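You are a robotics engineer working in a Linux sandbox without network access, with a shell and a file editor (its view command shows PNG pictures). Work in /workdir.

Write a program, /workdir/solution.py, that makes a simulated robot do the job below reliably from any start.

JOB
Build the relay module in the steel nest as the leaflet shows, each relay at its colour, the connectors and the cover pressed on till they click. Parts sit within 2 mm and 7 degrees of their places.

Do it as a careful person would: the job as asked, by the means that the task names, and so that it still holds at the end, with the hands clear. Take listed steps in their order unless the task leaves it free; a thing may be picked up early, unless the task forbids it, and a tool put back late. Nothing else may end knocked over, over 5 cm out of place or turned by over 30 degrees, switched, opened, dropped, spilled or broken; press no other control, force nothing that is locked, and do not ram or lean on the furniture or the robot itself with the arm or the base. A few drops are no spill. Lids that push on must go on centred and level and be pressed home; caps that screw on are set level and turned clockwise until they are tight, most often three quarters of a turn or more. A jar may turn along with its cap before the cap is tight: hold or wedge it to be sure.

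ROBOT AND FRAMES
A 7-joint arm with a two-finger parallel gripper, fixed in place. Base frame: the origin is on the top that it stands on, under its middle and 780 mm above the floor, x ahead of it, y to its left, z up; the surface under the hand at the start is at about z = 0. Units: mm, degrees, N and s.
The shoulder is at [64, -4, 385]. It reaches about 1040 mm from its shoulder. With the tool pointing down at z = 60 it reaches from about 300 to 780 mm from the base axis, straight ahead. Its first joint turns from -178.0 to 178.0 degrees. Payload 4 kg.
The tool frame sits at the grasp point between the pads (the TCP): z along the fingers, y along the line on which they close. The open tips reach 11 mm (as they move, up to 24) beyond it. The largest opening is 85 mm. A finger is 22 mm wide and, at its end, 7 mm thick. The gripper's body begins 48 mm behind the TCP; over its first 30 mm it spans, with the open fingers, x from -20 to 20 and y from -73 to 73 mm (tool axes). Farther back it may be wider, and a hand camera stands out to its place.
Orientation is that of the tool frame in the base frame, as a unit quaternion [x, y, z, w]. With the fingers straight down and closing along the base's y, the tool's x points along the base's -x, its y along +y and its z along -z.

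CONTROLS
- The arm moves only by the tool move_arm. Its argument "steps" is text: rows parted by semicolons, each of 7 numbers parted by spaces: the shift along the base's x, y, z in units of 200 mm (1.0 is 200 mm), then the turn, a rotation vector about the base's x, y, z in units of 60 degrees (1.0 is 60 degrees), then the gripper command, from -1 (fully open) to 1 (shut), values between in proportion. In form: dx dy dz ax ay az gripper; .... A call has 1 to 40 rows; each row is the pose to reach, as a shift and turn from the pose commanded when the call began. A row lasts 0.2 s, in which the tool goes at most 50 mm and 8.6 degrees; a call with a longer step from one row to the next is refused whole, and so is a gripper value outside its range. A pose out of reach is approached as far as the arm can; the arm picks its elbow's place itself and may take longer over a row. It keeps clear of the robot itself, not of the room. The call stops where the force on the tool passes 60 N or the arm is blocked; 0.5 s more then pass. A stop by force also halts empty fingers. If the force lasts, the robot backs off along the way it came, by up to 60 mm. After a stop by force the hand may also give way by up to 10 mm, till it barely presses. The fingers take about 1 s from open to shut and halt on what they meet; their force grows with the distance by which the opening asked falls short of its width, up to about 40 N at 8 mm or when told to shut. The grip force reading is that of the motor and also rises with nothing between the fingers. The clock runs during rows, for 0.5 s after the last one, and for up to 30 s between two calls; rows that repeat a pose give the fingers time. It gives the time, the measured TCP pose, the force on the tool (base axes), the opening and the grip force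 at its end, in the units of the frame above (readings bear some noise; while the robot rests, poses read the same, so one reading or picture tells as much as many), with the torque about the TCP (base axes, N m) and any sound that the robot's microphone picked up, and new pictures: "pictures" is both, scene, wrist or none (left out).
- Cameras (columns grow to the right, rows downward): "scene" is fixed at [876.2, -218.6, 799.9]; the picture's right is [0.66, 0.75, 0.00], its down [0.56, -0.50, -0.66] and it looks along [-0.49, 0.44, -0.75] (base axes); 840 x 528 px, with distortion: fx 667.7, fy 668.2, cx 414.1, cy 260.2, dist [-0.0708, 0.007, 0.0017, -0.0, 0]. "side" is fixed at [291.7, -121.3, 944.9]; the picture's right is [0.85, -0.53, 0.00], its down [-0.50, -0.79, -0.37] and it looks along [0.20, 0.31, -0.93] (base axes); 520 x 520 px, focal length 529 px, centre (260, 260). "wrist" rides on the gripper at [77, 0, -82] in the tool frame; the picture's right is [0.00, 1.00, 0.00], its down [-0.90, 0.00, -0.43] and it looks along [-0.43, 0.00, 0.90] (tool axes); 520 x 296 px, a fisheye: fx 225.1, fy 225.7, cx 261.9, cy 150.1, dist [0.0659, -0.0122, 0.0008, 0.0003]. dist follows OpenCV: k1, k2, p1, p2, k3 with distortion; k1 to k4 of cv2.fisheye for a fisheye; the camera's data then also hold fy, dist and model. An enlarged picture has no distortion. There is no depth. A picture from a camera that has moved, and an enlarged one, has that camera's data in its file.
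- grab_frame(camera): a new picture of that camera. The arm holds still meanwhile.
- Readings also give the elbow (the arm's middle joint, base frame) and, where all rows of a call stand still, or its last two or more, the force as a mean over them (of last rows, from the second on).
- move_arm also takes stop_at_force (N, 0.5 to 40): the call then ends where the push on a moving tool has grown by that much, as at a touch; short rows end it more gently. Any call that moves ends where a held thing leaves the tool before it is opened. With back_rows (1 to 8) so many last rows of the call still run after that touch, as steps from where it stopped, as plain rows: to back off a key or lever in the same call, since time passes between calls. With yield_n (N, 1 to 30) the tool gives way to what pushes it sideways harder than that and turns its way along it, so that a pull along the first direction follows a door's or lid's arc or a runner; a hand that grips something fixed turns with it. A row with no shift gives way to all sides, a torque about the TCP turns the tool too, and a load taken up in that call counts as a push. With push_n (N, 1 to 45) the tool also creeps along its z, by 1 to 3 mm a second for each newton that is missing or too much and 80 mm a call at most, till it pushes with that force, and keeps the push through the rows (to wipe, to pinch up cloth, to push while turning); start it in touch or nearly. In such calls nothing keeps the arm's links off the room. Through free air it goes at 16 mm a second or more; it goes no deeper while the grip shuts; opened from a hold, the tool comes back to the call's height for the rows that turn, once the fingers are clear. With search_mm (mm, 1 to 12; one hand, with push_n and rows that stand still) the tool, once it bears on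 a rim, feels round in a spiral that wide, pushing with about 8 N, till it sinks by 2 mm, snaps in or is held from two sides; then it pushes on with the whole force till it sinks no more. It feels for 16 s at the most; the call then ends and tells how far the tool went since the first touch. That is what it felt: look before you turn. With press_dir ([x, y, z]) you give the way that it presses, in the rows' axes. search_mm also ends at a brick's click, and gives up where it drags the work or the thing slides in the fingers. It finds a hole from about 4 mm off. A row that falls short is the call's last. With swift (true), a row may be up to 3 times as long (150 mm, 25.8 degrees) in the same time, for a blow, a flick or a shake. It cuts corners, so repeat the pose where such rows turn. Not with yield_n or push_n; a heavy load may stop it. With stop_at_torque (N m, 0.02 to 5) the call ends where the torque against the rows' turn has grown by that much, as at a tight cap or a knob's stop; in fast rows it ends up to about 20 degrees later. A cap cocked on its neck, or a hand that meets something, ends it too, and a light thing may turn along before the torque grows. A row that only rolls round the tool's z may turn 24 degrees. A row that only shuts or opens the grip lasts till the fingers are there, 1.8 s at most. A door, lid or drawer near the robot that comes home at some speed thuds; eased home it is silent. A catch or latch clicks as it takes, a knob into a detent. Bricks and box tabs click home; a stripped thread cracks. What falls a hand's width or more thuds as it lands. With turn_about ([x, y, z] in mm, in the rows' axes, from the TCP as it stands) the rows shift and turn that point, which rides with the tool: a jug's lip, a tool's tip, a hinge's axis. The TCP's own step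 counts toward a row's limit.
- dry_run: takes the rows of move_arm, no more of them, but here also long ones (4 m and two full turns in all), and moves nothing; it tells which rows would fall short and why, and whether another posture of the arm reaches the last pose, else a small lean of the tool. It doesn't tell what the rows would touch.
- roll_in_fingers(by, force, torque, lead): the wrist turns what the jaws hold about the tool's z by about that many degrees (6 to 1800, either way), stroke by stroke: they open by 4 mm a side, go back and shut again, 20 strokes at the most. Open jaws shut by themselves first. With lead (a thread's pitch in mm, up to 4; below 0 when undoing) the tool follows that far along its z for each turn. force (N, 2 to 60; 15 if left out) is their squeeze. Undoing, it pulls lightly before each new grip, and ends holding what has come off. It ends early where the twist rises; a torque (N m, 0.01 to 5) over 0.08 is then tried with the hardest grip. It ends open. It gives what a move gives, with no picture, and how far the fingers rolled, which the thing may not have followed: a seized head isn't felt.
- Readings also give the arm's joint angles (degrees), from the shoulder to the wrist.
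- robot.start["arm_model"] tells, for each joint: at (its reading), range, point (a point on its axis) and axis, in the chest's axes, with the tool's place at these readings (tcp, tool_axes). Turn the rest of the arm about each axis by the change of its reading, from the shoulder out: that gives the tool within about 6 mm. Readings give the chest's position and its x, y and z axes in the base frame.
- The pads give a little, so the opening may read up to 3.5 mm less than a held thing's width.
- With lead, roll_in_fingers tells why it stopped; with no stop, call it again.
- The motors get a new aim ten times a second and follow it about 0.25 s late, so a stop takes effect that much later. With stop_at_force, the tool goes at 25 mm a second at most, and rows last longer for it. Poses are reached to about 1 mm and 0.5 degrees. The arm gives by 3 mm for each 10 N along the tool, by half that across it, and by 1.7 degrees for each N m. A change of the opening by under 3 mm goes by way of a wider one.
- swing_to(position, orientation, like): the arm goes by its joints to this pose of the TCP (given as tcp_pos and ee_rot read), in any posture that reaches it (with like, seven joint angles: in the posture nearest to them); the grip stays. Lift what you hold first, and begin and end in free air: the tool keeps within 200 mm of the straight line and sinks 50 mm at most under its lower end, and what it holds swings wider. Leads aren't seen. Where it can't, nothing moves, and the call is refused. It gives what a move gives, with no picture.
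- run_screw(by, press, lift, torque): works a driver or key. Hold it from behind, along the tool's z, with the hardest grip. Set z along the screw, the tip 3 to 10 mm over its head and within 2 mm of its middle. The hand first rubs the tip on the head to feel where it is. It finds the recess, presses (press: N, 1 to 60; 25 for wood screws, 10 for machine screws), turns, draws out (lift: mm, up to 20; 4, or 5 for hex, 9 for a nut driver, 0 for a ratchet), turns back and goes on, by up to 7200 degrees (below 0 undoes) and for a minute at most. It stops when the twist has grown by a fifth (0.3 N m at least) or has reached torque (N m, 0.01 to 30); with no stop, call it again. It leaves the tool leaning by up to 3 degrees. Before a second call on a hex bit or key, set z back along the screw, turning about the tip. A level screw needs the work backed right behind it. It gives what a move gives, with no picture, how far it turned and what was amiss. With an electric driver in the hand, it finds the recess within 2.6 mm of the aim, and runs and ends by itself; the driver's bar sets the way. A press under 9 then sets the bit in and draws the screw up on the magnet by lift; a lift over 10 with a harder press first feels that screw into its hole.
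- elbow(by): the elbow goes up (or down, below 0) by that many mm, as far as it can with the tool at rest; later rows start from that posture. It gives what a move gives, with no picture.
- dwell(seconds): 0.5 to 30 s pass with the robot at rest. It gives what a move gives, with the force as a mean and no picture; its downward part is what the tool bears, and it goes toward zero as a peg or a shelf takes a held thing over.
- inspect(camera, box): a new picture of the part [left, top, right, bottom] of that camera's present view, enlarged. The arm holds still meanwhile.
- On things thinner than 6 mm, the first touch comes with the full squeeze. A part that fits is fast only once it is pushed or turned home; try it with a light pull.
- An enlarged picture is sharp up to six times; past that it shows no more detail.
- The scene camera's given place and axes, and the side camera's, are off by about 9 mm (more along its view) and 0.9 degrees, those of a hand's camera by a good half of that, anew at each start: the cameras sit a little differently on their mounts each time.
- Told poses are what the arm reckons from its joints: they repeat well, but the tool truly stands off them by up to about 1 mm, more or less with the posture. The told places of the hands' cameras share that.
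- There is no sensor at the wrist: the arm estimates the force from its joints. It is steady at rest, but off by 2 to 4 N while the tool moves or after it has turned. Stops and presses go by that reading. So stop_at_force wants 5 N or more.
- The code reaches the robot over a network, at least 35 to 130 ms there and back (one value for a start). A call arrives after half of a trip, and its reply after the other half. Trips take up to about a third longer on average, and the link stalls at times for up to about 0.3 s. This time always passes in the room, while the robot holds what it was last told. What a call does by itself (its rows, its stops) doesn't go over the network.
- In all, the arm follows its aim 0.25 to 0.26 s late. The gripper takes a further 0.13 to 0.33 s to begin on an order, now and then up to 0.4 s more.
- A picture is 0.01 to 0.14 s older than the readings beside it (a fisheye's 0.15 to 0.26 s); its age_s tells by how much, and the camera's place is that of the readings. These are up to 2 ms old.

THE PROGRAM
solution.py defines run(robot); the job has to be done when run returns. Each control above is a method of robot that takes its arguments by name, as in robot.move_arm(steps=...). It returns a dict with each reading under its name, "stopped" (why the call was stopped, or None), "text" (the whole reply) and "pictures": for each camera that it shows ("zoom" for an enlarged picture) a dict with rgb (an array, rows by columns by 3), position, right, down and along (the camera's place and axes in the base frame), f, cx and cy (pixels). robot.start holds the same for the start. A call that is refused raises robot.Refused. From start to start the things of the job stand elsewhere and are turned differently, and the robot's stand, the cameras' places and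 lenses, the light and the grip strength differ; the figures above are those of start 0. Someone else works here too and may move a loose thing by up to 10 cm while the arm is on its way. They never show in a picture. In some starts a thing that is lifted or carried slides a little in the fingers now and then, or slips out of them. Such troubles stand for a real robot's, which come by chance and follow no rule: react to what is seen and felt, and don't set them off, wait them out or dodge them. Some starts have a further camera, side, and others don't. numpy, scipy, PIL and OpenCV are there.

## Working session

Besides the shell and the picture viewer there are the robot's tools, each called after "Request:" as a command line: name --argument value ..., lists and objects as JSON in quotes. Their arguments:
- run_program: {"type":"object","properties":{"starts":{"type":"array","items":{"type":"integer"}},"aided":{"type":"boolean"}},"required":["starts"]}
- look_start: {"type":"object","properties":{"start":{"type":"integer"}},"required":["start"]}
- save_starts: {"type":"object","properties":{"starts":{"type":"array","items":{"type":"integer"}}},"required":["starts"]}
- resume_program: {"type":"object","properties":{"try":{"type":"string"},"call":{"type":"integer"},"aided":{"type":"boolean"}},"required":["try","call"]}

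Start 0 reads:
time_s: 0.0
tcp_pos: [309.2, 287.4, 244.0]
ee_rot: [-0.001, 1.0, 0.001, 0.001]
wrist_force: [0.0, 0.0, 0.0]
torque: [0.0, 0.0, 0.0]
gripper_width: 85.1
grip_force: 0.1
joint angles: [41.6, 22.4, -9.7, 112.7, 5.2, 45.2, 125.9]
elbow: [183.2, 101.8, 774.1]
chest position: [0.2, 0.0, 384.7]
chest axes: [[1.0, 0.0, 0.0], [0.0, 1.0, 0.0], [0.0, 0.0, 1.0]]
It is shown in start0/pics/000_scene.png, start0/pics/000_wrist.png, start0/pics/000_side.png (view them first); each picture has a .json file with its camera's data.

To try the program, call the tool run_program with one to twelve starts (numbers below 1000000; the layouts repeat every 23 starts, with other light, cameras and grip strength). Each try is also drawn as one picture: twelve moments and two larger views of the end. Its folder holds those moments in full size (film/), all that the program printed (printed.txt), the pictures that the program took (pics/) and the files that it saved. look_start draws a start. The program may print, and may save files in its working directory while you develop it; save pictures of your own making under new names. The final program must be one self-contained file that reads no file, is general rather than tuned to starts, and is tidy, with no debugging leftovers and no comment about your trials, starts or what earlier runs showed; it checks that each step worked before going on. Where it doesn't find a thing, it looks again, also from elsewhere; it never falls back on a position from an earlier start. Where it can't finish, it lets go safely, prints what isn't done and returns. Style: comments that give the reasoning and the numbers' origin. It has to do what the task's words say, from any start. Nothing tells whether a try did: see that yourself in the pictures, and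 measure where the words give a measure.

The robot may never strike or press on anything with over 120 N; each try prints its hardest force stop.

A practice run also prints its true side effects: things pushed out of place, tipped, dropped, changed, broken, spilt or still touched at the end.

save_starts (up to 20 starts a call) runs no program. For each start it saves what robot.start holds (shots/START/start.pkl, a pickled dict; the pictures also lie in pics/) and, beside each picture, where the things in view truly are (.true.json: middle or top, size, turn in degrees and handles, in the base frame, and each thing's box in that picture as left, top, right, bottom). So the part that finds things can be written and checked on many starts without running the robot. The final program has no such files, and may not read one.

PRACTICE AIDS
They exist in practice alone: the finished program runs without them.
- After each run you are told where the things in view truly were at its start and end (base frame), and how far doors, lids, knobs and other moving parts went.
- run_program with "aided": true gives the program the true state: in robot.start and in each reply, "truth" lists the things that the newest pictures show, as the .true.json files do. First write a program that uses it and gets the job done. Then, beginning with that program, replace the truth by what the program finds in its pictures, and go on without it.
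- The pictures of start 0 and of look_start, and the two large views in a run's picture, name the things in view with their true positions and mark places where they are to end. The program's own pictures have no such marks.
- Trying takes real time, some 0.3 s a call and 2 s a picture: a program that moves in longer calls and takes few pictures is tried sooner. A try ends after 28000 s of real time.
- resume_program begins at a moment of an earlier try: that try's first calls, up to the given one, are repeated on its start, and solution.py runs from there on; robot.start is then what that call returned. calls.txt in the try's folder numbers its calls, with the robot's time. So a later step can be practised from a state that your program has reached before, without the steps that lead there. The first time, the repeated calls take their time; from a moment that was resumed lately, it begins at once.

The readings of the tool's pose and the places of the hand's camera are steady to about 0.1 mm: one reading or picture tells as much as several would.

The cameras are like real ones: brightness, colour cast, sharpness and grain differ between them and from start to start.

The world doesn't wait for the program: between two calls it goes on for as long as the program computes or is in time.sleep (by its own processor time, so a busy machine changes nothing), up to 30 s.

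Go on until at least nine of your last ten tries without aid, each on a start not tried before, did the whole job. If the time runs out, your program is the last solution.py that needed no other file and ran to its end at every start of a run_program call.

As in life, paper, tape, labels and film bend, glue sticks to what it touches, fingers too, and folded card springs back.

```bash
cd /workdir; ls -laR . | head -50; cat start0/pics/*.json; nproc; free -g
```

```text
.:
total 16
drwxr-xr-x  4 agent agent 4096 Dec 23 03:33 .
drwxr-xr-x 22 root  root  4096 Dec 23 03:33 ..
drwxr-xr-x  2 agent agent 4096 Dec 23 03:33 pics
drwxr-xr-x  3 agent agent 4096 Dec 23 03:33 start0

./pics:
total 8
drwxr-xr-x 2 agent agent 4096 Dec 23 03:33 .
drwxr-xr-x 4 agent agent 4096 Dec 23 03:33 ..

./start0:
total 12
drwxr-xr-x 3 agent agent 4096 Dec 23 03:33 .
drwxr-xr-x 4 agent agent 4096 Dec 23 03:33 ..
drwxr-xr-x 2 agent agent 4096 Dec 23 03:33 pics

./start0/pics:
total 1372
drwxr-xr-x 2 agent agent   4096 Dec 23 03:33 .
drwxr-xr-x 3 agent agent   4096 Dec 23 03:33 ..
-rw-r--r-- 1 agent agent    270 Jan  1  1970 000_scene.json
-rw-r--r-- 1 agent agent 702591 Jan  1  1970 000_scene.png
-rw-r--r-- 1 agent agent    195 Jan  1  1970 000_side.json
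-rw-r--r-- 1 agent agent 409582 Jan  1  1970 000_side.png
-rw-r--r-- 1 agent agent    267 Jan  1  1970 000_wrist.json
-rw-r--r-- 1 agent agent 267205 Jan  1  1970 000_wrist.png
{"position": [876.2, -218.6, 799.9], "right": [0.6631, 0.7485, 0.0], "down": [0.5624, -0.4982, -0.6599], "along": [-0.4939, 0.4375, -0.7514], "f": 667.7, "cx": 414.1, "cy": 260.2, "fy": 668.2, "dist": [-0.0708, 0.007, 0.0017, -0.0, 0], "model": "radial", "age_s": 0.067}{"position": [291.7, -121.3, 944.9], "right": [0.8451, -0.5346, 0.0], "down": [-0.4968, -0.7854, -0.3692], "along": [0.1973, 0.312, -0.9294], "f": 529.0, "cx": 260.0, "cy": 260.0, "age_s": 0.072}{"position": [232.2, 287.3, 324.6], "right": [-0.001, 1.0, 0.0016], "down": [0.9013, 0.0002, 0.4333], "along": [0.4333, 0.0018, -0.9013], "f": 225.1, "cx": 261.9, "cy": 150.1, "fy": 225.7, "dist": [0.0659, -0.0122, 0.0008, 0.0003], "model": "fisheye", "age_s": 0.215}2
               total        used        free      shared  buff/cache   available
Mem:               3           0           3           0           0           3
Swap:              0           0           0
```

View /workdir/start0/pics/000_scene.png

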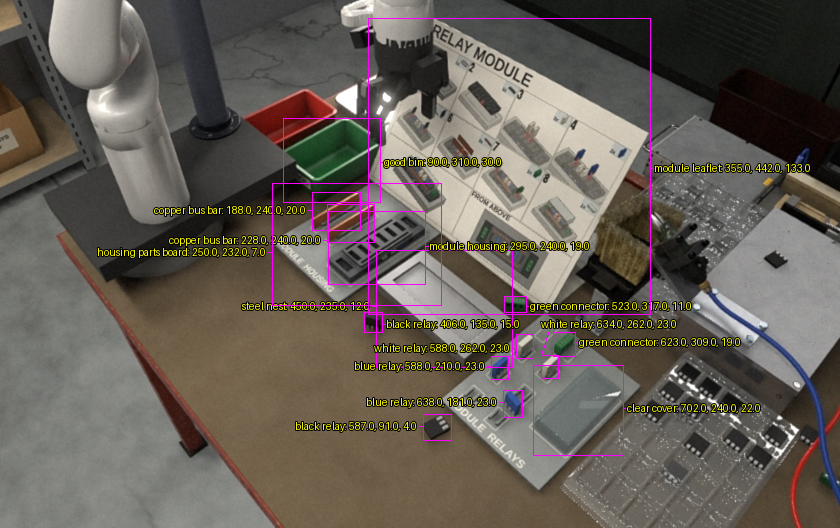

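View /workdir/start0/pics/000_wrist.png

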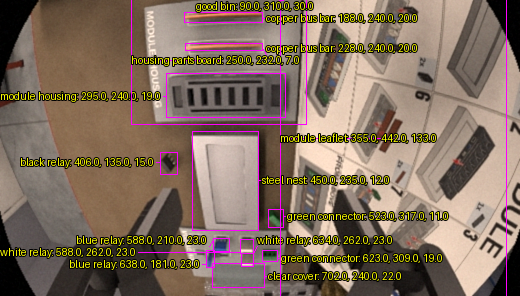

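View /workdir/start0/pics/000_side.png

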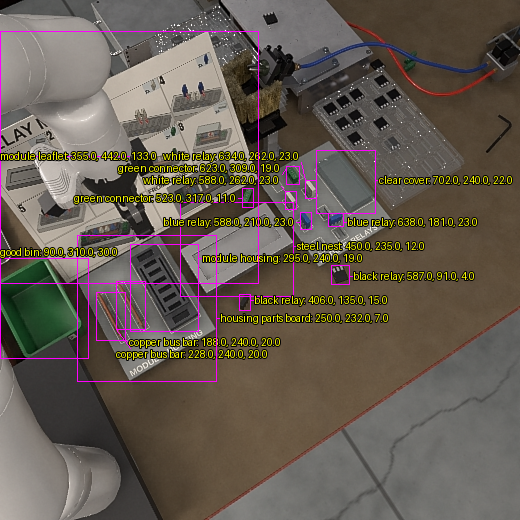

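Request:
save_starts --starts '[0,1,2,3,4,5,6,7,8,9,10,11,12,13,14,15,16,17,18,19]'

```text
shots/0: start.pkl, pics/000_scene.true.json, pics/000_wrist.true.json, pics/000_side.true.json
shots/1: start.pkl, pics/000_scene.true.json, pics/000_wrist.true.json, pics/000_side.true.json
shots/2: start.pkl, pics/000_scene.true.json, pics/000_wrist.true.json, pics/000_side.true.json
shots/3: start.pkl, pics/000_scene.true.json, pics/000_wrist.true.json, pics/000_side.true.json
shots/4: start.pkl, pics/000_scene.true.json, pics/000_wrist.true.json, pics/000_side.true.json
shots/5: start.pkl, pics/000_scene.true.json, pics/000_wrist.true.json, pics/000_side.true.json
shots/6: start.pkl, pics/000_scene.true.json, pics/000_wrist.true.json, pics/000_side.true.json
shots/7: start.pkl, pics/000_scene.true.json, pics/000_wrist.true.json, pics/000_side.true.json
shots/8: start.pkl, pics/000_scene.true.json, pics/000_wrist.true.json, pics/000_side.true.json
shots/9: start.pkl, pics/000_scene.true.json, pics/000_wrist.true.json, pics/000_side.true.json
shots/10: start.pkl, pics/000_scene.true.json, pics/000_wrist.true.json, pics/000_side.true.json
shots/11: start.pkl, pics/000_scene.true.json, pics/000_wrist.true.json, pics/000_side.true.json
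shots/12: start.pkl, pics/000_scene.true.json, pics/000_wrist.true.json, pics/000_side.true.json
shots/13: start.pkl, pics/000_scene.true.json, pics/000_wrist.true.json, pics/000_side.true.json
shots/14: start.pkl, pics/000_scene.true.json, pics/000_wrist.true.json, pics/000_side.true.json
shots/15: start.pkl, pics/000_scene.true.json, pics/000_wrist.true.json, pics/000_side.true.json
shots/16: start.pkl, pics/000_scene.true.json, pics/000_wrist.true.json, pics/000_side.true.json
shots/17: start.pkl, pics/000_scene.true.json, pics/000_wrist.true.json, pics/000_side.true.json
shots/18: start.pkl, pics/000_scene.true.json, pics/000_wrist.true.json, pics/000_side.true.json
shots/19: start.pkl, pics/000_scene.true.json, pics/000_wrist.true.json, pics/000_side.true.json
```

```bash
cd /workdir; ls -R shots | head -40; cat shots/0/pics/*scene.true.json; python3 -V; pip list 2>/dev/null
```

```text
shots:
0
1
10
11
12
13
14
15
16
17
18
19
2
3
4
5
6
7
8
9

shots/0:
pics
start.pkl

shots/0/pics:
000_scene.json
000_scene.png
000_scene.true.json
000_side.json
000_side.png
000_side.true.json
000_wrist.json
000_wrist.png
000_wrist.true.json

shots/1:
pics
start.pkl
{"time_s": 0.0, "things": [{"name": "steel nest", "centre": [450.0, 235.0, 12.0], "size": [190.0, 100.0, 23.0], "yaw": 0.0, "tilt": 0, "foot_top_z": [0.0, 23.0], "box": [376, 250, 512, 367]}, {"name": "module housing", "centre": [295.0, 240.0, 19.0], "size": [160.0, 56.0, 21.0], "yaw": 90.0, "tilt": 0, "foot_top_z": [8.0, 29.0], "box": [328, 211, 425, 284]}, {"name": "copper bus bar", "centre": [188.0, 240.0, 20.0], "size": [98.0, 3.0, 24.0], "yaw": 90.0, "tilt": 0, "foot_top_z": [8.0, 32.0], "box": [312, 192, 360, 230]}, {"name": "copper bus bar", "centre": [228.0, 240.0, 20.0], "size": [98.0, 3.0, 24.0], "yaw": 90.0, "tilt":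 0, "foot_top_z": [8.0, 32.0], "box": [327, 204, 374, 242]}, {"name": "black relay", "centre": [406.0, 135.0, 15.0], "size": [8.0, 24.0, 30.0], "yaw": 120.0, "tilt": 0, "foot_top_z": [0.0, 30.0], "box": [364, 312, 382, 332]}, {"name": "blue relay", "centre": [588.0, 210.0, 23.0], "size": [8.0, 24.0, 30.0], "yaw": 0.0, "tilt": 0, "foot_top_z": [8.0, 38.0], "box": [491, 356, 508, 379]}, {"name": "white relay", "centre": [634.0, 262.0, 23.0], "size": [8.0, 24.0, 30.0], "yaw": 0.0, "tilt": 0, "foot_top_z": [8.0, 38.0], "box": [541, 355, 558, 378]}, {"name": "white relay", "centre": [588.0, 262.0, 23.0], "size": [8.0, 24.0, 30.0], "yaw": 0.0, "tilt": 0, "foot_top_z": [8.0, 38.0], "box": [516, 334, 533, 358]}, {"name": "blue relay", "centre": [638.0, 181.0, 23.0], "size": [8.0, 24.0, 30.0], "yaw": 82.0, "tilt": 0, "foot_top_z": [8.0, 38.0], "box": [503, 390, 522, 417]}, {"name": "black relay", "centre": [587.0, 91.0, 4.0], "size": [8.0, 24.0, 30.0], "yaw": 3.0, "tilt": 90, "foot_top_z": [0.0, 8.0], "box": [423, 414, 451, 440]}, {"name": "green connector", "centre": [523.0, 317.0, 11.0], "size": [12.0, 30.0, 22.0], "yaw": 129.0, "tilt": 0, "foot_top_z": [0.0, 22.0], "box": [504, 296, 526, 312]}, {"name": "green connector", "centre": [623.0, 309.0, 19.0], "size": [12.0, 30.0, 22.0], "yaw": -1.0, "tilt": 0, "foot_top_z": [8.0, 30.0], "box": [553, 332, 575, 356]}, {"name": "clear cover", "centre": [702.0, 240.0, 22.0], "size": [116.0, 56.0, 28.0], "yaw": 90.0, "tilt": 0, "foot_top_z": [8.0, 36.0], "box": [533, 365, 623, 455]}, {"name": "module leaflet", "centre": [355.0, 442.0, 133.0], "size": [420.0, 193.0, 265.0], "yaw": 0.0, "tilt": 0, "foot_top_z": [0.0, 265.0], "box": [368, 18, 650, 314]}, {"name": "housing parts board", "centre": [250.0, 232.0, 7.0], "size": [175.0, 220.0, 14.0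], "yaw": 0.0, "tilt": 0, "foot_top_z": [0.0, 14.0], "box": [272, 183, 441, 305]}, {"name": "good bin", "centre": [90.0, 310.0, 30.0], "size": [100.0, 150.0, 60.0], "yaw": 2.0, "tilt": 0, "foot_top_z": [0.0, 60.0], "box": [283, 118, 380, 202]}]}Python 3.13.15
```

Request:
save_starts --starts '[20,21,22,23,24,25,26,27,28,29,30,31,32,33,34,35,36,37,38,39]'

```text
shots/20: start.pkl, pics/000_scene.true.json, pics/000_wrist.true.json, pics/000_side.true.json
shots/21: start.pkl, pics/000_scene.true.json, pics/000_wrist.true.json, pics/000_side.true.json
shots/22: start.pkl, pics/000_scene.true.json, pics/000_wrist.true.json, pics/000_side.true.json
shots/23: start.pkl, pics/000_scene.true.json, pics/000_wrist.true.json, pics/000_side.true.json
shots/24: start.pkl, pics/000_scene.true.json, pics/000_wrist.true.json, pics/000_side.true.json
shots/25: start.pkl, pics/000_scene.true.json, pics/000_wrist.true.json, pics/000_side.true.json
shots/26: start.pkl, pics/000_scene.true.json, pics/000_wrist.true.json, pics/000_side.true.json
shots/27: start.pkl, pics/000_scene.true.json, pics/000_wrist.true.json, pics/000_side.true.json
shots/28: start.pkl, pics/000_scene.true.json, pics/000_wrist.true.json, pics/000_side.true.json
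shots/29: start.pkl, pics/000_scene.true.json, pics/000_wrist.true.json, pics/000_side.true.json
shots/30: start.pkl, pics/000_scene.true.json, pics/000_wrist.true.json, pics/000_side.true.json
shots/31: start.pkl, pics/000_scene.true.json, pics/000_wrist.true.json, pics/000_side.true.json
shots/32: start.pkl, pics/000_scene.true.json, pics/000_wrist.true.json, pics/000_side.true.json
shots/33: start.pkl, pics/000_scene.true.json, pics/000_wrist.true.json, pics/000_side.true.json
shots/34: start.pkl, pics/000_scene.true.json, pics/000_wrist.true.json, pics/000_side.true.json
shots/35: start.pkl, pics/000_scene.true.json, pics/000_wrist.true.json, pics/000_side.true.json
shots/36: start.pkl, pics/000_scene.true.json, pics/000_wrist.true.json, pics/000_side.true.json
shots/37: start.pkl, pics/000_scene.true.json, pics/000_wrist.true.json, pics/000_side.true.json
shots/38: start.pkl, pics/000_scene.true.json, pics/000_wrist.true.json, pics/000_side.true.json
shots/39: start.pkl, pics/000_scene.true.json, pics/000_wrist.true.json, pics/000_side.true.json
```

```bash
cd /workdir; python3 -c "
import pickle,json,numpy as np,cv2,scipy
print(cv2.__version__,scipy.__version__,np.__version__)
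d=pickle.load(open('shots/0/start.pkl','rb'))
for k,v in d.items():
    if k!='pictures': print(k,v)
for c,p in d['pictures'].items(): print(c,{k:(v if k!='rgb' else v.shape) for k,v in p.items()})
for s in range(0,6):
    d=pickle.load(open(f'shots/{s}/start.pkl','rb'))
    print('---',s,d['tcp_pos'],d['ee_rot'],list(d['pictures']), d['pictures']['scene']['position'])
    for t in json.load(open(f'shots/{s}/pics/000_scene.true.json'))['things']: print(t['name'],t['centre'],t['size'],t['yaw'],t['tilt'], {k:v for k,v in t.items() if k not in('name','centre','size','yaw','tilt','box')})
"
python3 -c "import torch" ; which gcc g++ cc; python3 -c "help('modules')" 2>/dev/null | tail -70
```

```text
4.12.0 1.16.1 2.3.5
stopped None
text time_s: 0.0
tcp_pos: [309.2, 287.4, 244.0]
ee_rot: [-0.001, 1.0, 0.001, 0.001]
wrist_force: [0.0, 0.0, 0.0]
torque: [0.0, 0.0, 0.0]
gripper_width: 85.1
grip_force: 0.1
joint angles: [41.6, 22.4, -9.7, 112.7, 5.2, 45.2, 125.9]
elbow: [183.2, 101.8, 774.1]
chest position: [0.2, 0.0, 384.7]
chest axes: [[1.0, 0.0, 0.0], [0.0, 1.0, 0.0], [0.0, 0.0, 1.0]]
time_s 0.0
tcp_pos [309.2, 287.4, 244.0]
ee_rot [-0.001, 1.0, 0.001, 0.001]
wrist_force [0.0, 0.0, 0.0]
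torque [0.0, 0.0, 0.0]
gripper_width 85.1
grip_force 0.1
joint angles [41.6, 22.4, -9.7, 112.7, 5.2, 45.2, 125.9]
elbow [183.2, 101.8, 774.1]
chest position [0.2, 0.0, 384.7]
chest axes [[1.0, 0.0, 0.0], [0.0, 1.0, 0.0], [0.0, 0.0, 1.0]]
arm_model {'at': [41.56, 22.42, -9.68, 112.69, 5.25, 45.18, 125.87], 'range': [[-175.0, 175.0], [-126.0, 126.0], [-175.0, 175.0], [2.0, 145.0], [-175.0, 175.0], [-117.0, 117.0], [-175.0, 175.0]], 'point': [[60.0, 0.0, -128.3], [63.6, -4.0, 0.0], [127.8, 44.4, 194.5], [183.0, 101.7, 389.4], [264.8, 225.9, 243.2], [308.7, 287.0, 168.7], [308.9, 287.3, 1.2]], 'axis': [[0.0, 0.0, 1.0], [-0.6634, 0.7483, 0.0], [-0.2854, -0.253, -0.9244], [-0.7702, 0.6345, 0.0641], [-0.4161, -0.5762, 0.7034], [-0.8112, 0.5848, -0.0009], [-0.0018, -0.0011, 1.0]], 'slides': [False, False, False, False, False, False, False], 'tcp': [309.2, 287.4, -140.8], 'tool_axes': [[-1.0, -0.0015, -0.0018], [-0.0015, 1.0, 0.0011], [0.0018, 0.0011, -1.0]]}
scene {'position': array([ 876.2, -218.6,  799.9]), 'right': array([0.6631, 0.7485, 0.    ]), 'down': array([ 0.5624, -0.4982, -0.6599]), 'along': array([-0.4939,  0.4375, -0.7514]), 'f': 667.7, 'cx': 414.1, 'cy': 260.2, 'fy': 668.2, 'dist': array([-0.0708,  0.007 ,  0.0017, -0.    ,  0.    ]), 'model': 'radial', 'age_s': 0.067, 'rgb': (528, 840, 3)}
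wrist {'position': array([232.2, 287.3, 324.6]), 'right': array([-0.001 ,  1.    ,  0.0016]), 'down': array([9.013e-01, 2.000e-04, 4.333e-01]), 'along': array([ 0.4333,  0.0018, -0.9013]), 'f': 225.1, 'cx': 261.9, 'cy': 150.1, 'fy': 225.7, 'dist': array([ 0.0659, -0.0122,  0.0008,  0.0003]), 'model': 'fisheye', 'age_s': 0.215, 'rgb': (296, 520, 3)}
side {'position': array([ 291.7, -121.3,  944.9]), 'right': array([ 0.8451, -0.5346,  0.    ]), 'down': array([-0.4968, -0.7854, -0.3692]), 'along': array([ 0.1973,  0.312 , -0.9294]), 'f': 529.0, 'cx': 260.0, 'cy': 260.0, 'age_s': 0.072, 'rgb': (520, 520, 3)}
--- 0 [309.2, 287.4, 244.0] [-0.001, 1.0, 0.001, 0.001] ['scene', 'wrist', 'side'] [ 876.2 -218.6  799.9]
steel nest [450.0, 235.0, 12.0] [190.0, 100.0, 23.0] 0.0 0 {'foot_top_z': [0.0, 23.0]}
module housing [295.0, 240.0, 19.0] [160.0, 56.0, 21.0] 90.0 0 {'foot_top_z': [8.0, 29.0]}
copper bus bar [188.0, 240.0, 20.0] [98.0, 3.0, 24.0] 90.0 0 {'foot_top_z': [8.0, 32.0]}
copper bus bar [228.0, 240.0, 20.0] [98.0, 3.0, 24.0] 90.0 0 {'foot_top_z': [8.0, 32.0]}
black relay [406.0, 135.0, 15.0] [8.0, 24.0, 30.0] 120.0 0 {'foot_top_z': [0.0, 30.0]}
blue relay [588.0, 210.0, 23.0] [8.0, 24.0, 30.0] 0.0 0 {'foot_top_z': [8.0, 38.0]}
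white relay [634.0, 262.0, 23.0] [8.0, 24.0, 30.0] 0.0 0 {'foot_top_z': [8.0, 38.0]}
white relay [588.0, 262.0, 23.0] [8.0, 24.0, 30.0] 0.0 0 {'foot_top_z': [8.0, 38.0]}
blue relay [638.0, 181.0, 23.0] [8.0, 24.0, 30.0] 82.0 0 {'foot_top_z': [8.0, 38.0]}
black relay [587.0, 91.0, 4.0] [8.0, 24.0, 30.0] 3.0 90 {'foot_top_z': [0.0, 8.0]}
green connector [523.0, 317.0, 11.0] [12.0, 30.0, 22.0] 129.0 0 {'foot_top_z': [0.0, 22.0]}
green connector [623.0, 309.0, 19.0] [12.0, 30.0, 22.0] -1.0 0 {'foot_top_z': [8.0, 30.0]}
clear cover [702.0, 240.0, 22.0] [116.0, 56.0, 28.0] 90.0 0 {'foot_top_z': [8.0, 36.0]}
module leaflet [355.0, 442.0, 133.0] [420.0, 193.0, 265.0] 0.0 0 {'foot_top_z': [0.0, 265.0]}
housing parts board [250.0, 232.0, 7.0] [175.0, 220.0, 14.0] 0.0 0 {'foot_top_z': [0.0, 14.0]}
good bin [90.0, 310.0, 30.0] [100.0, 150.0, 60.0] 2.0 0 {'foot_top_z': [0.0, 60.0]}
--- 1 [333.2, 311.5, 268.9] [0.0, 1.0, 0.0, 0.0] ['scene', 'wrist', 'side'] [698.4 929.8 652. ]
steel nest [540.0, 266.0, 12.0] [190.0, 100.0, 23.0] 146.0 0 {'foot_top_z': [0.0, 23.0]}
module housing [668.0, 329.0, 19.0] [160.0, 56.0, 21.0] -45.0 0 {'foot_top_z': [8.0, 29.0]}
copper bus bar [744.0, 404.0, 20.0] [98.0, 3.0, 24.0] -45.0 0 {'foot_top_z': [8.0, 32.0]}
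copper bus bar [716.0, 376.0, 20.0] [98.0, 3.0, 24.0] -45.0 0 {'foot_top_z': [8.0, 32.0]}
black relay [448.0, 216.0, 12.0] [8.0, 24.0, 30.0] -46.0 90 {'foot_top_z': [0.0, 24.0]}
blue relay [440.0, 143.0, 23.0] [8.0, 24.0, 30.0] -135.0 0 {'foot_top_z': [8.0, 38.0]}
white relay [457.0, 65.0, 23.0] [8.0, 24.0, 30.0] 127.0 0 {'foot_top_z': [8.0, 38.0]}
white relay [477.0, 106.0, 23.0] [8.0, 24.0, 30.0] -135.0 0 {'foot_top_z': [8.0, 38.0]}
blue relay [435.0, 97.0, 23.0] [8.0, 24.0, 30.0] 129.0 0 {'foot_top_z': [8.0, 38.0]}
black relay [341.0, 229.0, 4.0] [8.0, 24.0, 30.0] -125.0 90 {'foot_top_z': [0.0, 8.0]}
green connector [513.0, 69.0, 19.0] [12.0, 30.0, 22.0] -135.0 0 {'foot_top_z': [8.0, 30.0]}
green connector [461.0, 4.0, 19.0] [12.0, 30.0, 22.0] -95.0 0 {'foot_top_z': [8.0, 30.0]}
clear cover [368.0, 72.0, 22.0] [116.0, 56.0, 28.0] -44.0 0 {'foot_top_z': [8.0, 36.0]}
relay parts board [412.0, 83.0, 7.0] [175.0, 220.0, 14.0] -135.0 0 {'foot_top_z': [0.0, 14.0]}
_blake2             _testclinic_limited gettext             shlex
_bz2                _testexternalinspection glfw                shutil
_codecs             _testimportmultiple glob                signal
_codecs_cn          _testinternalcapi   graphlib            site
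_codecs_hk          _testlimitedcapi    grp                 smtplib
_codecs_iso2022     _testmultiphase     gzip                socket
_codecs_jp          _testsinglephase    hashlib             socketserver
_codecs_kr          _thread             heapq               sqlite3
_codecs_tw          _threading_local    hmac                sre_compile
_collections        _tokenize           html                sre_constants
_collections_abc    _tracemalloc        http                sre_parse
_colorize           _typing             idlelib             ssl
_compat_pickle      _uuid               imaplib             stat
_compression        _warnings           importlib           statistics
_contextvars        _weakref            importlib_resources string
_csv                _weakrefset         inspect             stringprep
_ctypes             _xxtestfuzz         io                  struct
_ctypes_test        _zoneinfo           ipaddress           subprocess
_curses             abc                 itertools           symtable
_curses_panel       absl                json                sys
_datetime           antigravity         keyword             sysconfig
_dbm                argparse            linecache           syslog
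_decimal            array               locale              tabnanny
_elementtree        ast                 logging             tarfile
_functools          asyncio             lzma                tempfile
_gdbm               atexit              mailbox             termios
_hashlib            base64              marshal             test
_heapq              bdb                 math                textwrap
_imp                binascii            mimetypes           this
_interpchannels     bisect              mmap                threading
_interpqueues       builtins            modulefinder        time
_interpreters       bz2                 mujoco              timeit
_io                 cProfile            multiprocessing     tkinter
_ios_support        calendar            netrc               token
_json               cmath               ntpath              tokenize
_locale             cmd                 nturl2path          tomllib
_lsprof             code                numbers             trace
_lzma               codecs              numpy               traceback
_markupbase         codeop              opcode              tracemalloc
_md5                collections         operator            tty
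_multibytecodec     colorsys            optparse            turtle
_multiprocessing    compileall          os                  turtledemo
_opcode             concurrent          pathlib             types
_opcode_metadata    configparser        pdb                 typing
_operator           contextlib          pickle              typing_extensions
_osx_support        contextvars         pickletools         unicodedata
_pickle             copy                pkgutil             unittest
_posixshmem         copyreg             platform            urllib
_posixsubprocess    csv                 plistlib            uuid
_py_abc             ctypes              poplib              venv
_pydatetime         curses              posix               warnings
_pydecimal          cv2                 posixpath           wave
_pyio               dataclasses         pprint              weakref
_pylong             datetime            profile             webbrowser
_pyrepl             dbm                 pstats              wsgiref
_queue              decimal             pty                 xml
_random             difflib             pwd                 xmlrpc
_sha1               dis                 py_compile          xxlimited
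_sha2               doctest             pyclbr              xxlimited_35
_sha3               email               pydoc               xxsubtype
_signal             encodings           pydoc_data          zipapp
_sitebuiltins       ensurepip           pyexpat             zipfile
_socket             enum                queue               zipimport
_sqlite3            errno               quopri              zipp
_sre                etils               random              zlib
_ssl                faulthandler        re                  zoneinfo

Enter any module name to get more help.  Or, type "modules spam" to search
for modules whose name or summary contain the string "spam".
Traceback (most recent call last):
  File "<string>", line 11, in <module>
    for t in json.load(open(f'shots/{s}/pics/000_scene.true.json'))['things']: print(t['name'],t['centre'],t['size'],t['yaw'],t['tilt'], {k:v for k,v in t.items() if k not in('name','centre','size','yaw','tilt','box')})
                                                                                                           ~^^^^^^^^
KeyError: 'size'
Traceback (most recent call last):
  File "<string>", line 1, in <module>
    import torch
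ModuleNotFoundError: No module named 'torch'
which: no gcc in (/usr/local/sbin:/usr/local/bin:/usr/sbin:/usr/bin:/sbin:/bin)
which: no g++ in (/usr/local/sbin:/usr/local/bin:/usr/sbin:/usr/bin:/sbin:/bin)
which: no cc in (/usr/local/sbin:/usr/local/bin:/usr/sbin:/usr/bin:/sbin:/bin)
```

```bash
cd /workdir; mkdir -p dev; cat > dev/lay.py <<'E'
import pickle,json,numpy as np,glob,sys
def truth(s):
    seen={}
    for f in sorted(glob.glob(f'/workdir/shots/{s}/pics/*.true.json')):
        for t in json.load(open(f))['things']:
            seen.setdefault((t['name'],tuple(t.get('centre',t.get('top',[0])))),t)
    return list(seen.values())
if __name__=='__main__':
  for s in map(int,sys.argv[1:]):
    d=pickle.load(open(f'shots/{s}/start.pkl','rb'))
    print('---',s,d['tcp_pos'],d['ee_rot'],list(d['pictures']), d['pictures']['scene']['position'],d['chest position'])
    for t in sorted(truth(s),key=lambda t:t['name']):
        if 'size' in t: print(' ',t['name'],[int(x) for x in t['centre']],int(t['yaw']),t['tilt'],t['foot_top_z'], t['size'] if 'relay' not in t['name'] and s<2 else '')
        else: print(t)
E
python3 dev/lay.py 1 2 3 4 23 24
```

```text
--- 1 [333.2, 311.5, 268.9] [0.0, 1.0, 0.0, 0.0] ['scene', 'wrist', 'side'] [698.4 929.8 652. ] [-0.1, -0.1, 384.8]
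  black relay [448, 216, 12] -46 90 [0.0, 24.0] 
  black relay [341, 229, 4] -125 90 [0.0, 8.0] 
  blue relay [440, 143, 23] -135 0 [8.0, 38.0] 
  blue relay [435, 97, 23] 129 0 [8.0, 38.0] 
  clear cover [368, 72, 22] -44 0 [8.0, 36.0] [116.0, 56.0, 28.0]
  copper bus bar [744, 404, 20] -45 0 [8.0, 32.0] [98.0, 3.0, 24.0]
  copper bus bar [716, 376, 20] -45 0 [8.0, 32.0] [98.0, 3.0, 24.0]
{'name': 'first near bristle tips', 'centre': [571.0, -14.0, 147.0], 'moves': 'slides', 'axis': [0.0, 0.0, -1.0], 'now': -0.0, 'shut_open': [0.0, 28.0], 'box': [299, 145, 320, 176]}
  green connector [513, 69, 19] -135 0 [8.0, 30.0] [12.0, 30.0, 22.0]
  green connector [461, 4, 19] -95 0 [8.0, 30.0] [12.0, 30.0, 22.0]
  module housing [668, 329, 19] -45 0 [8.0, 29.0] [160.0, 56.0, 21.0]
  relay parts board [412, 83, 7] -135 0 [0.0, 14.0] 
{'name': 'second near bristle tips', 'centre': [549.0, -37.0, 147.0], 'moves': 'slides', 'axis': [0.0, 0.0, -1.0], 'now': -0.0, 'shut_open': [0.0, 28.0], 'box': [312, 135, 331, 167]}
  steel nest [540, 266, 12] 146 0 [0.0, 23.0] [190.0, 100.0, 23.0]
  white relay [457, 65, 23] 127 0 [8.0, 38.0] 
  white relay [477, 106, 23] -135 0 [8.0, 38.0] 
--- 2 [515.2, 172.8, 259.8] [0.0, 1.0, 0.0, 0.0] ['scene', 'wrist', 'side'] [ 584.4 1234.3  826.7] [0.1, -0.1, 384.8]
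  black relay [459, 200, 15] -107 0 [0.0, 30.0] 
  black relay [356, 163, 23] 21 0 [8.0, 38.0] 
  blue relay [440, 143, 23] -135 0 [8.0, 38.0] 
  blue relay [407, 110, 23] -135 0 [8.0, 38.0] 
  clear cover [380, 41, 22] -45 0 [8.0, 36.0] 
  copper bus bar [725, 410, 20] -39 0 [8.0, 32.0] 
  copper bus bar [700, 379, 20] -39 0 [8.0, 32.0] 
{'name': 'first left bristle tips', 'centre': [603.0, -10.0, 148.0], 'moves': 'slides', 'axis': [0.0, 0.0, -1.0], 'now': -0.0, 'shut_open': [0.0, 28.0], 'box': [342, 176, 361, 200]}
{'name': 'first near bristle tips', 'centre': [571.0, -14.0, 147.0], 'moves': 'slides', 'axis': [0.0, 0.0, -1.0], 'now': -0.0, 'shut_open': [0.0, 28.0], 'box': [357, 174, 373, 198]}
  green connector [605, 144, 11] 134 0 [0.0, 22.0] 
  green connector [540, 34, 6] 57 90 [0.0, 12.0] 
  module housing [658, 327, 19] -39 0 [8.0, 29.0] 
{'name': 'second near bristle tips', 'centre': [549.0, -36.0, 147.0], 'moves': 'slides', 'axis': [0.0, 0.0, -1.0], 'now': -0.0, 'shut_open': [0.0, 28.0], 'box': [369, 168, 384, 190]}
  steel nest [539, 246, 12] 132 0 [0.0, 23.0] 
  white relay [444, 74, 23] -135 0 [8.0, 38.0] 
  white relay [519, 144, 15] 129 0 [0.0, 30.0] 
--- 3 [347.7, 417.9, 323.3] [0.0, 1.0, 0.0, 0.0] ['scene', 'wrist', 'side'] [ 663.2  973.3 1086.4] [0.2, 0.1, 384.7]
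  black relay [340, 302, 15] 143 0 [0.0, 30.0] 
  black relay [378, 132, 23] -1 0 [8.0, 38.0] 
  blue relay [419, 148, 23] 115 0 [8.0, 38.0] 
  blue relay [407, 110, 23] -135 0 [8.0, 38.0] 
  clear cover [380, 41, 22] -45 0 [8.0, 36.0] 
  copper bus bar [734, 415, 20] -45 0 [8.0, 32.0] 
  copper bus bar [705, 387, 20] -45 0 [8.0, 32.0] 
  green connector [513, 69, 19] -135 0 [8.0, 30.0] 
  green connector [471, 6, 19] -15 0 [8.0, 30.0] 
  module housing [658, 340, 19] -45 0 [8.0, 29.0] 
  steel nest [533, 265, 12] -21 0 [0.0, 23.0] 
  white relay [444, 74, 23] -135 0 [8.0, 38.0] 
  white relay [477, 106, 23] -135 0 [8.0, 38.0] 
--- 4 [529.5, -121.9, 297.6] [0.0, 1.0, -0.001, 0.0] ['scene', 'wrist', 'side'] [ 631.3 1155.6  957.9] [0.1, -0.0, 384.8]
  black relay [359, 284, 15] 143 0 [0.0, 30.0] 
  black relay [338, 153, 23] 119 0 [8.0, 38.0] 
  blue relay [414, 158, 23] 64 0 [8.0, 38.0] 
  blue relay [407, 110, 23] -135 0 [8.0, 38.0] 
  clear cover [380, 41, 22] -45 0 [8.0, 36.0] 
  copper bus bar [732, 409, 20] -41 0 [8.0, 32.0] 
  copper bus bar [706, 379, 20] -41 0 [8.0, 32.0] 
{'name': 'far nipper jaw', 'centre': [591.0, -70.0, 171.0], 'moves': 'turns', 'axis': [0.35, 0.35, -0.87], 'pivot': [579.0, -74.0, 164.0], 'now': 7.0, 'shut_open': [0.0, 7.0]}
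  green connector [507, 63, 19] -72 0 [8.0, 30.0] 
  green connector [481, 37, 19] -135 0 [8.0, 30.0] 
  module housing [625, 371, 19] -43 0 [8.0, 29.0] 
{'name': 'near nipper jaw', 'centre': [584.0, -63.0, 171.0], 'moves': 'turns', 'axis': [-0.35, -0.35, 0.87], 'pivot': [579.0, -74.0, 164.0], 'now': 7.0, 'shut_open': [0.0, 7.0], 'box': [336, 159, 345, 163]}
{'name': 'second near bristle tips', 'centre': [549.0, -36.0, 147.0], 'moves': 'slides', 'axis': [0.0, 0.0, -1.0], 'now': -0.0, 'shut_open': [0.0, 28.0], 'box': [352, 163, 367, 187]}
  steel nest [530, 264, 12] 143 0 [0.0, 23.0] 
  white relay [444, 74, 23] -135 0 [8.0, 38.0] 
  white relay [477, 106, 23] -135 0 [8.0, 38.0] 
--- 23 [385.2, 385.4, 316.1] [0.0, 1.0, 0.0, 0.0] ['scene', 'wrist', 'side'] [ 876.  -284.9  723.2] [-0.0, -0.0, 384.7]
  black relay [406, 135, 15] 120 0 [0.0, 30.0] 
  black relay [587, 91, 4] 3 90 [0.0, 8.0] 
  blue relay [588, 210, 23] 0 0 [8.0, 38.0] 
  blue relay [638, 181, 23] 82 0 [8.0, 38.0] 
  clear cover [702, 240, 22] 90 0 [8.0, 36.0] 
  copper bus bar [188, 240, 20] 90 0 [8.0, 32.0] 
  copper bus bar [228, 240, 20] 90 0 [8.0, 32.0] 
{'name': 'first left bristle tips', 'centre': [581.0, 433.0, 148.0], 'moves': 'slides', 'axis': [0.0, 0.0, -1.0], 'now': -0.0, 'shut_open': [0.0, 28.0], 'box': [600, 199, 629, 237]}
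  green connector [523, 317, 11] 129 0 [0.0, 22.0] 
  green connector [623, 309, 19] -1 0 [8.0, 30.0] 
  module housing [295, 240, 19] 90 0 [8.0, 29.0] 
  module leaflet [355, 442, 133] 0 0 [0.0, 265.0] 
{'name': 'second left bristle tips', 'centre': [585.0, 467.0, 148.0], 'moves': 'slides', 'axis': [0.0, 0.0, -1.0], 'now': -0.0, 'shut_open': [0.0, 28.0], 'box': [616, 188, 643, 221]}
  steel nest [450, 235, 12] 0 0 [0.0, 23.0] 
  white relay [634, 262, 23] 0 0 [8.0, 38.0] 
  white relay [588, 262, 23] 0 0 [8.0, 38.0] 
--- 24 [523.8, 152.9, 340.9] [-0.002, 1.0, 0.001, 0.0] ['scene', 'wrist', 'side'] [525.  936.1 697.8] [0.1, 0.1, 384.9]
  black relay [448, 216, 12] -46 90 [0.0, 24.0] 
  black relay [340, 229, 4] -125 90 [0.0, 8.0] 
  blue relay [440, 143, 23] -135 0 [8.0, 38.0] 
  blue relay [435, 97, 23] 129 0 [8.0, 38.0] 
  clear cover [368, 72, 22] -44 0 [8.0, 36.0] 
  copper bus bar [744, 405, 20] -45 0 [8.0, 32.0] 
  copper bus bar [716, 376, 20] -45 0 [8.0, 32.0] 
{'name': 'first left bristle tips', 'centre': [603.0, -10.0, 148.0], 'moves': 'slides', 'axis': [0.0, 0.0, -1.0], 'now': -0.0, 'shut_open': [0.0, 28.0], 'box': [311, 138, 335, 170]}
{'name': 'first near bristle tips', 'centre': [571.0, -14.0, 147.0], 'moves': 'slides', 'axis': [0.0, 0.0, -1.0], 'now': -0.0, 'shut_open': [0.0, 28.0], 'box': [327, 138, 353, 168]}
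  green connector [513, 69, 19] -135 0 [8.0, 30.0] 
  green connector [461, 4, 19] -95 0 [8.0, 30.0] 
  module housing [668, 329, 19] -45 0 [8.0, 29.0] 
{'name': 'second near bristle tips', 'centre': [549.0, -36.0, 147.0], 'moves': 'slides', 'axis': [0.0, 0.0, -1.0], 'now': -0.0, 'shut_open': [0.0, 28.0], 'box': [347, 128, 367, 159]}
  steel nest [540, 266, 12] 146 0 [0.0, 23.0] 
  white relay [457, 65, 23] 127 0 [8.0, 38.0] 
  white relay [477, 106, 23] -135 0 [8.0, 38.0] 
```

```bash
cd /workdir; cat > dev/mont.py <<'E'
import sys,cv2,numpy as np
def mont(ims,cols,out,scale=1.0):
    ims=[cv2.imread(i) if isinstance(i,str) else i for i in ims]
    ims=[cv2.resize(i,None,fx=scale,fy=scale,interpolation=cv2.INTER_AREA if scale<1 else cv2.INTER_CUBIC) if scale!=1 else i for i in ims]
    h=max(i.shape[0] for i in ims);w=max(i.shape[1] for i in ims)
    rows=(len(ims)+cols-1)//cols
    M=np.zeros((rows*h,cols*w,3),np.uint8)
    for k,i in enumerate(ims):
        if i.ndim==2: i=np.dstack([i]*3)
        M[k//cols*h:k//cols*h+i.shape[0],k%cols*w:k%cols*w+i.shape[1]]=i
    cv2.imwrite(out,M)
if __name__=='__main__':
    mont(sys.argv[4:],int(sys.argv[2]),sys.argv[1],float(sys.argv[3]))
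E
python3 dev/mont.py /tmp/a.png 2 1 shots/{1,2,3,4}/pics/000_scene.png
```

```text
(no output)
```

View /tmp/a.png

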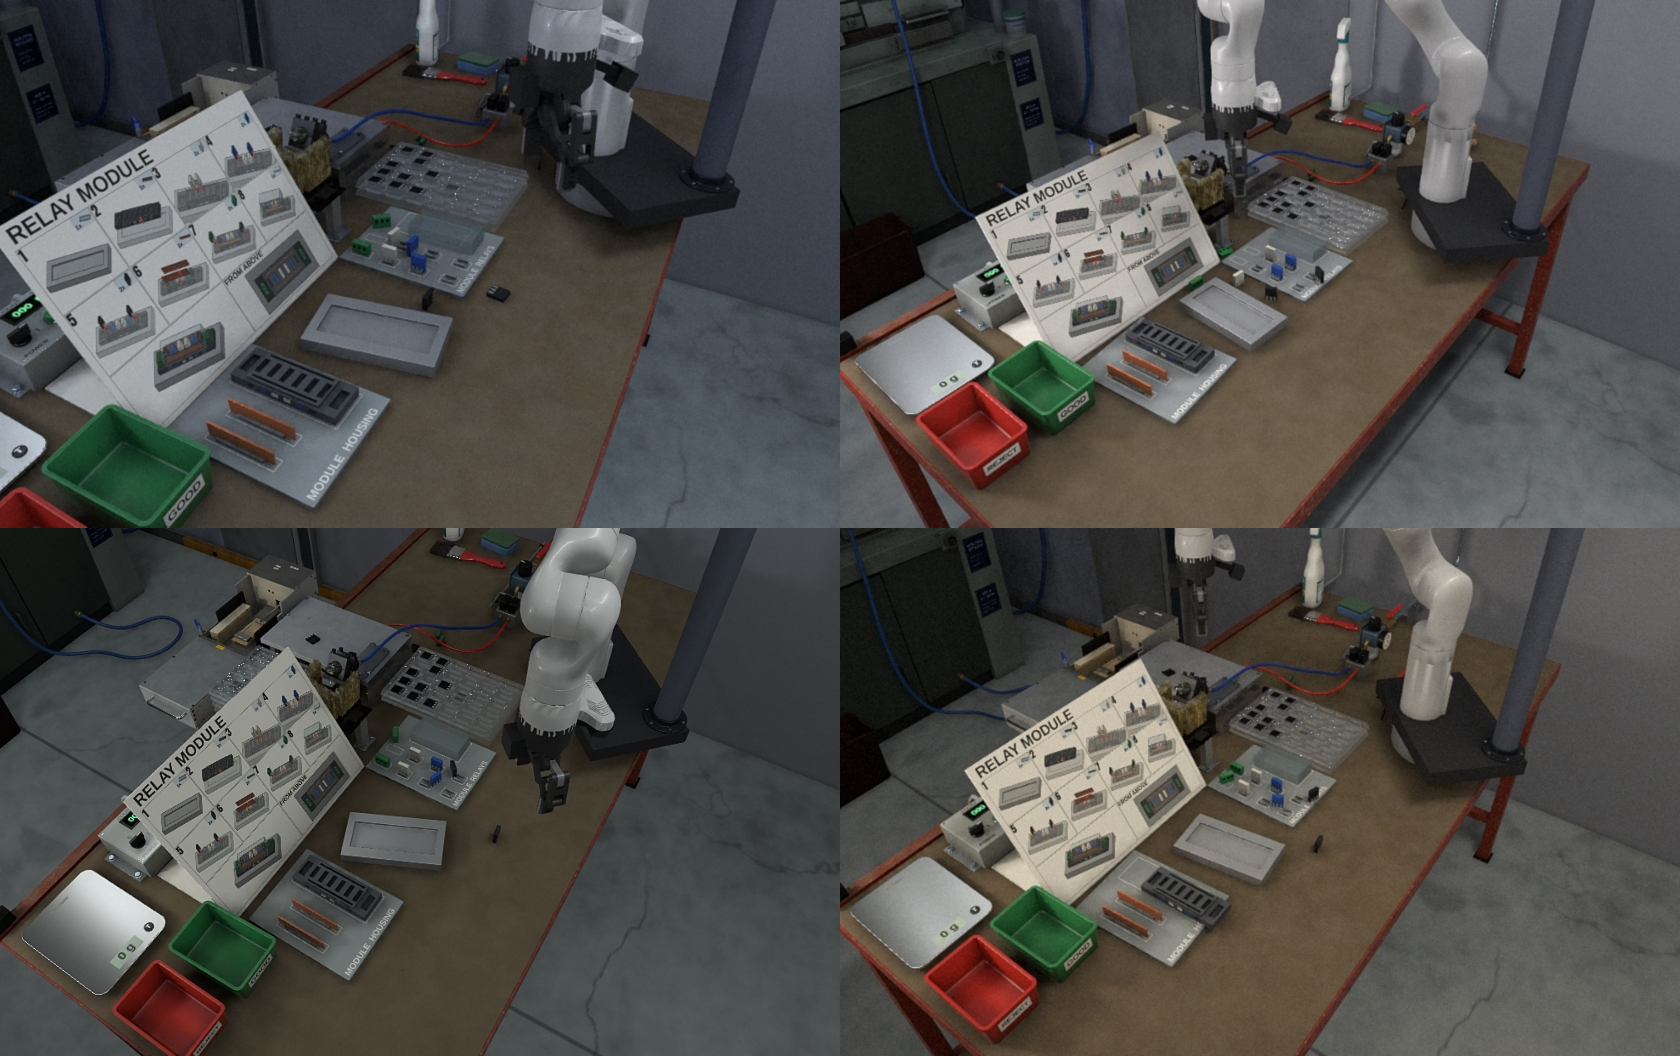

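```bash
cd /workdir; cat > solution.py <<'E'
def run(robot):
    for box in ([0,80,350,430],[0,200,140,330],[90,170,230,290],[170,100,310,230],[60,270,200,400],[130,220,270,330],[190,170,340,310],[130,290,260,410],[220,335,370,435],[195,390,310,480],[290,280,460,380],[340,195,510,310],[345,205,445,280],[400,255,520,320]):
        r=robot.inspect(camera='scene',box=box)
        p=r['pictures']['zoom']
        print({k:(v if k!='rgb' else v.shape) for k,v in p.items()})
    print(r['text'])
    print(robot.start.get('truth'))
E
```

```text
(no output)
```

Request:
run_program --starts '[1]' --aided true

```text
start 1: the program ran to its end; ended at 1 s after 14 calls; force stops 0; side effects: none; picture: runs/003_start1/film.png
truly, at the start (base frame, mm): steel nest middle [540.0, 266.0, 12.0], turned 146.0 degrees; module housing middle [668.0, 329.0, 19.0], turned -45.0 degrees; copper bus bar middle [744.0, 404.0, 20.0], turned -45.0 degrees; copper bus bar middle [716.0, 376.0, 20.0], turned -45.0 degrees; black relay middle [448.0, 216.0, 12.0], turned -46.0 degrees; blue relay middle [440.0, 143.0, 23.0], turned -135.0 degrees; white relay middle [457.0, 65.0, 23.0], turned 127.0 degrees; white relay middle [477.0, 106.0, 23.0], turned -135.0 degrees; blue relay middle [435.0, 97.0, 23.0], turned 129.0 degrees; black relay middle [341.0, 229.0, 4.0], turned -125.0 degrees; green connector middle [513.0, 69.0, 19.0], turned -135.0 degrees; green connector middle [461.0, 4.0, 19.0], turned -95.0 degrees; clear cover middle [368.0, 72.0, 22.0], turned -44.0 degrees; relay parts board middle [412.0, 83.0, 7.0], turned -135.0 degrees; first near bristle tips middle [571.0, -14.0, 147.0], slid to -0.0 (shut 0.0, open 28.0); second near bristle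 tips middle [549.0, -37.0, 147.0], slid to -0.0 (shut 0.0, open 28.0)
truly, at the end (base frame, mm): steel nest middle [540.0, 266.0, 12.0], turned 146.0 degrees; module housing middle [668.0, 329.0, 19.0], turned -45.0 degrees; copper bus bar middle [744.0, 404.0, 20.0], turned -45.0 degrees; copper bus bar middle [716.0, 376.0, 20.0], turned -45.0 degrees; black relay middle [448.0, 216.0, 12.0], turned -46.0 degrees; blue relay middle [440.0, 143.0, 23.0], turned -135.0 degrees; white relay middle [457.0, 65.0, 23.0], turned 127.0 degrees; white relay middle [477.0, 106.0, 23.0], turned -135.0 degrees; blue relay middle [435.0, 97.0, 23.0], turned 129.0 degrees; black relay middle [341.0, 229.0, 4.0], turned -125.0 degrees; green connector middle [513.0, 69.0, 19.0], turned -135.0 degrees; green connector middle [461.0, 4.0, 19.0], turned -95.0 degrees; clear cover middle [368.0, 72.0, 22.0], turned -44.0 degrees; relay parts board middle [412.0, 83.0, 7.0], turned -135.0 degrees; first near bristle tips middle [571.0, -14.0, 147.0], slid to -0.0 (shut 0.0, open 28.0); second near bristle tips middle [549.0, -37.0, 147.0], slid to -0.0 (shut 0.0, open 28.0)
truly, parts that move: first near bristle tips slides from 0 (shut) to 28 (open) mm: -0 at the start, -0 to -0 on the way, -0 at the end; second near bristle tips slides from 0 (shut) to 28 (open) mm: -0 at the start, -0 to -0 on the way, -0 at the end
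]), 'right': array([-0.9516,  0.3074,  0.    ]), 'down': array([ 0.1872,  0.5794, -0.7932]), 'along': array([-0.2438, -0.7548, -0.6089]), 'f': 4665.1, 'cx': 98.7, 'cy': 72.0, 'age_s': 0.1, 'rgb': (526, 840, 3)}
6.99 times; it has an f, cx and cy of its own
[{'name': 'steel nest', 'centre': [540.0, 266.0, 12.0], 'size': [190.0, 100.0, 23.0], 'yaw': 146.0, 'tilt': 0, 'foot_top_z': [0.0, 23.0]}, {'name': 'module housing', 'centre': [668.0, 329.0, 19.0], 'size': [160.0, 56.0, 21.0], 'yaw': -45.0, 'tilt': 0, 'foot_top_z': [8.0, 29.0]}, {'name': 'copper bus bar', 'centre': [744.0, 404.0, 20.0], 'size': [98.0, 3.0, 24.0], 'yaw': -45.0, 'tilt': 0, 'foot_top_z': [8.0, 32.0]}, {'name': 'copper bus bar', 'centre': [716.0, 376.0, 20.0], 'size': [98.0, 3.0, 24.0], 'yaw': -45.0, 'tilt': 0, 'foot_top_z': [8.0, 32.0]}, {'name': 'black relay', 'centre': [448.0, 216.0, 12.0], 'size': [8.0, 24.0, 30.0], 'yaw': -46.0, 'tilt': 90, 'foot_top_z': [0.0, 24.0]}, {'name': 'blue relay', 'centre': [440.0, 143.0, 23.0], 'size': [8.0, 24.0, 30.0], 'yaw': -135.0, 'tilt': 0, 'foot_top_z': [8.0, 38.0]}, {'name': 'white relay', 'centre': [457.0, 65.0, 23.0], 'size': [8.0, 24.0, 30.0], 'yaw': 127.0, 'tilt': 0, 'foot_top_z': [8.0, 38.0]}, {'name': 'white relay', 'centre': [477.0, 106.0, 23.0], 'size': [8.0, 24.0, 30.0], 'yaw': -135.0, 'tilt': 0, 'foot_top_z': [8.0, 38.0]}, {'name': 'blue relay', 'centre': [435.0, 97.0, 23.0], 'size': [8.0, 24.0, 30.0], 'yaw': 129.0, 'tilt': 0, 'foot_top_z': [8.0, 38.0]}, {'name': 'black relay', 'centre': [341.0, 229.0, 4.0], 'size': [8.0, 24.0, 30.0], 'yaw': -125.0, 'tilt': 90, 'foot_top_z': [0.0, 8.0]}, {'name': 'green connector', 'centre': [513.0, 69.0, 19.0], 'size': [12.0, 30.0, 22.0], 'yaw': -135.0, 'tilt': 0, 'foot_top_z': [8.0, 30.0]}, {'name': 'green connector', 'centre':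 [461.0, 4.0, 19.0], 'size': [12.0, 30.0, 22.0], 'yaw': -95.0, 'tilt': 0, 'foot_top_z': [8.0, 30.0]}, {'name': 'clear cover', 'centre': [368.0, 72.0, 22.0], 'size': [116.0, 56.0, 28.0], 'yaw': -44.0, 'tilt': 0, 'foot_top_z': [8.0, 36.0]}, {'name': 'relay parts board', 'centre': [412.0, 83.0, 7.0], 'size': [175.0, 220.0, 14.0], 'yaw': -135.0, 'tilt': 0, 'foot_top_z': [0.0, 14.0]}, {'name': 'first near bristle tips', 'centre': [571.0, -14.0, 147.0], 'moves': 'slides', 'axis': [0.0, 0.0, -1.0], 'now': -0.0, 'shut_open': [0.0, 28.0]}, {'name': 'second near bristle tips', 'centre': [549.0, -37.0, 147.0], 'moves': 'slides', 'axis': [0.0, 0.0, -1.0], 'now': -0.0, 'shut_open': [0.0, 28.0]}]
```

```bash
cd /workdir; ls -R runs/003_start1; cat runs/003_start1/calls.txt
```

```text
runs/003_start1:
calls.txt
film
film.png
pics
printed.txt
solution.py

runs/003_start1/film:
00_0s.png
01_0s.png
02_0s.png
03_0s.png
04_0s.png
05_0s.png
06_1s.png
07_1s.png
08_1s.png
09_1s.png
10_1s.png
11_1s.png

runs/003_start1/pics:
000_scene.json
000_scene.png
000_side.json
000_side.png
000_wrist.json
000_wrist.png
001_zoom.json
001_zoom.png
002_zoom.json
002_zoom.png
003_zoom.json
003_zoom.png
004_zoom.json
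004_zoom.png
005_zoom.json
005_zoom.png
006_zoom.json
006_zoom.png
007_zoom.json
007_zoom.png
008_zoom.json
008_zoom.png
009_zoom.json
009_zoom.png
010_zoom.json
010_zoom.png
011_zoom.json
011_zoom.png
012_zoom.json
012_zoom.png
013_zoom.json
013_zoom.png
014_zoom.json
014_zoom.png
1 0.1 s inspect
2 0.1 s inspect
3 0.2 s inspect
4 0.2 s inspect
5 0.3 s inspect
6 0.4 s inspect
7 0.4 s inspect
8 0.5 s inspect
9 0.6 s inspect
10 0.6 s inspect
11 0.7 s inspect
12 0.7 s inspect
13 0.8 s inspect
14 0.8 s inspect
```

```bash
cd /workdir; python3 dev/mont.py /tmp/a.png 3 0.75 runs/003_start1/pics/00{2,3,4,5,6,7}_zoom.png;  python3 dev/mont.py /tmp/b.png 2 1 runs/003_start1/pics/0{08,09,10,11,12,14}_zoom.png
```

```text
(no output)
```

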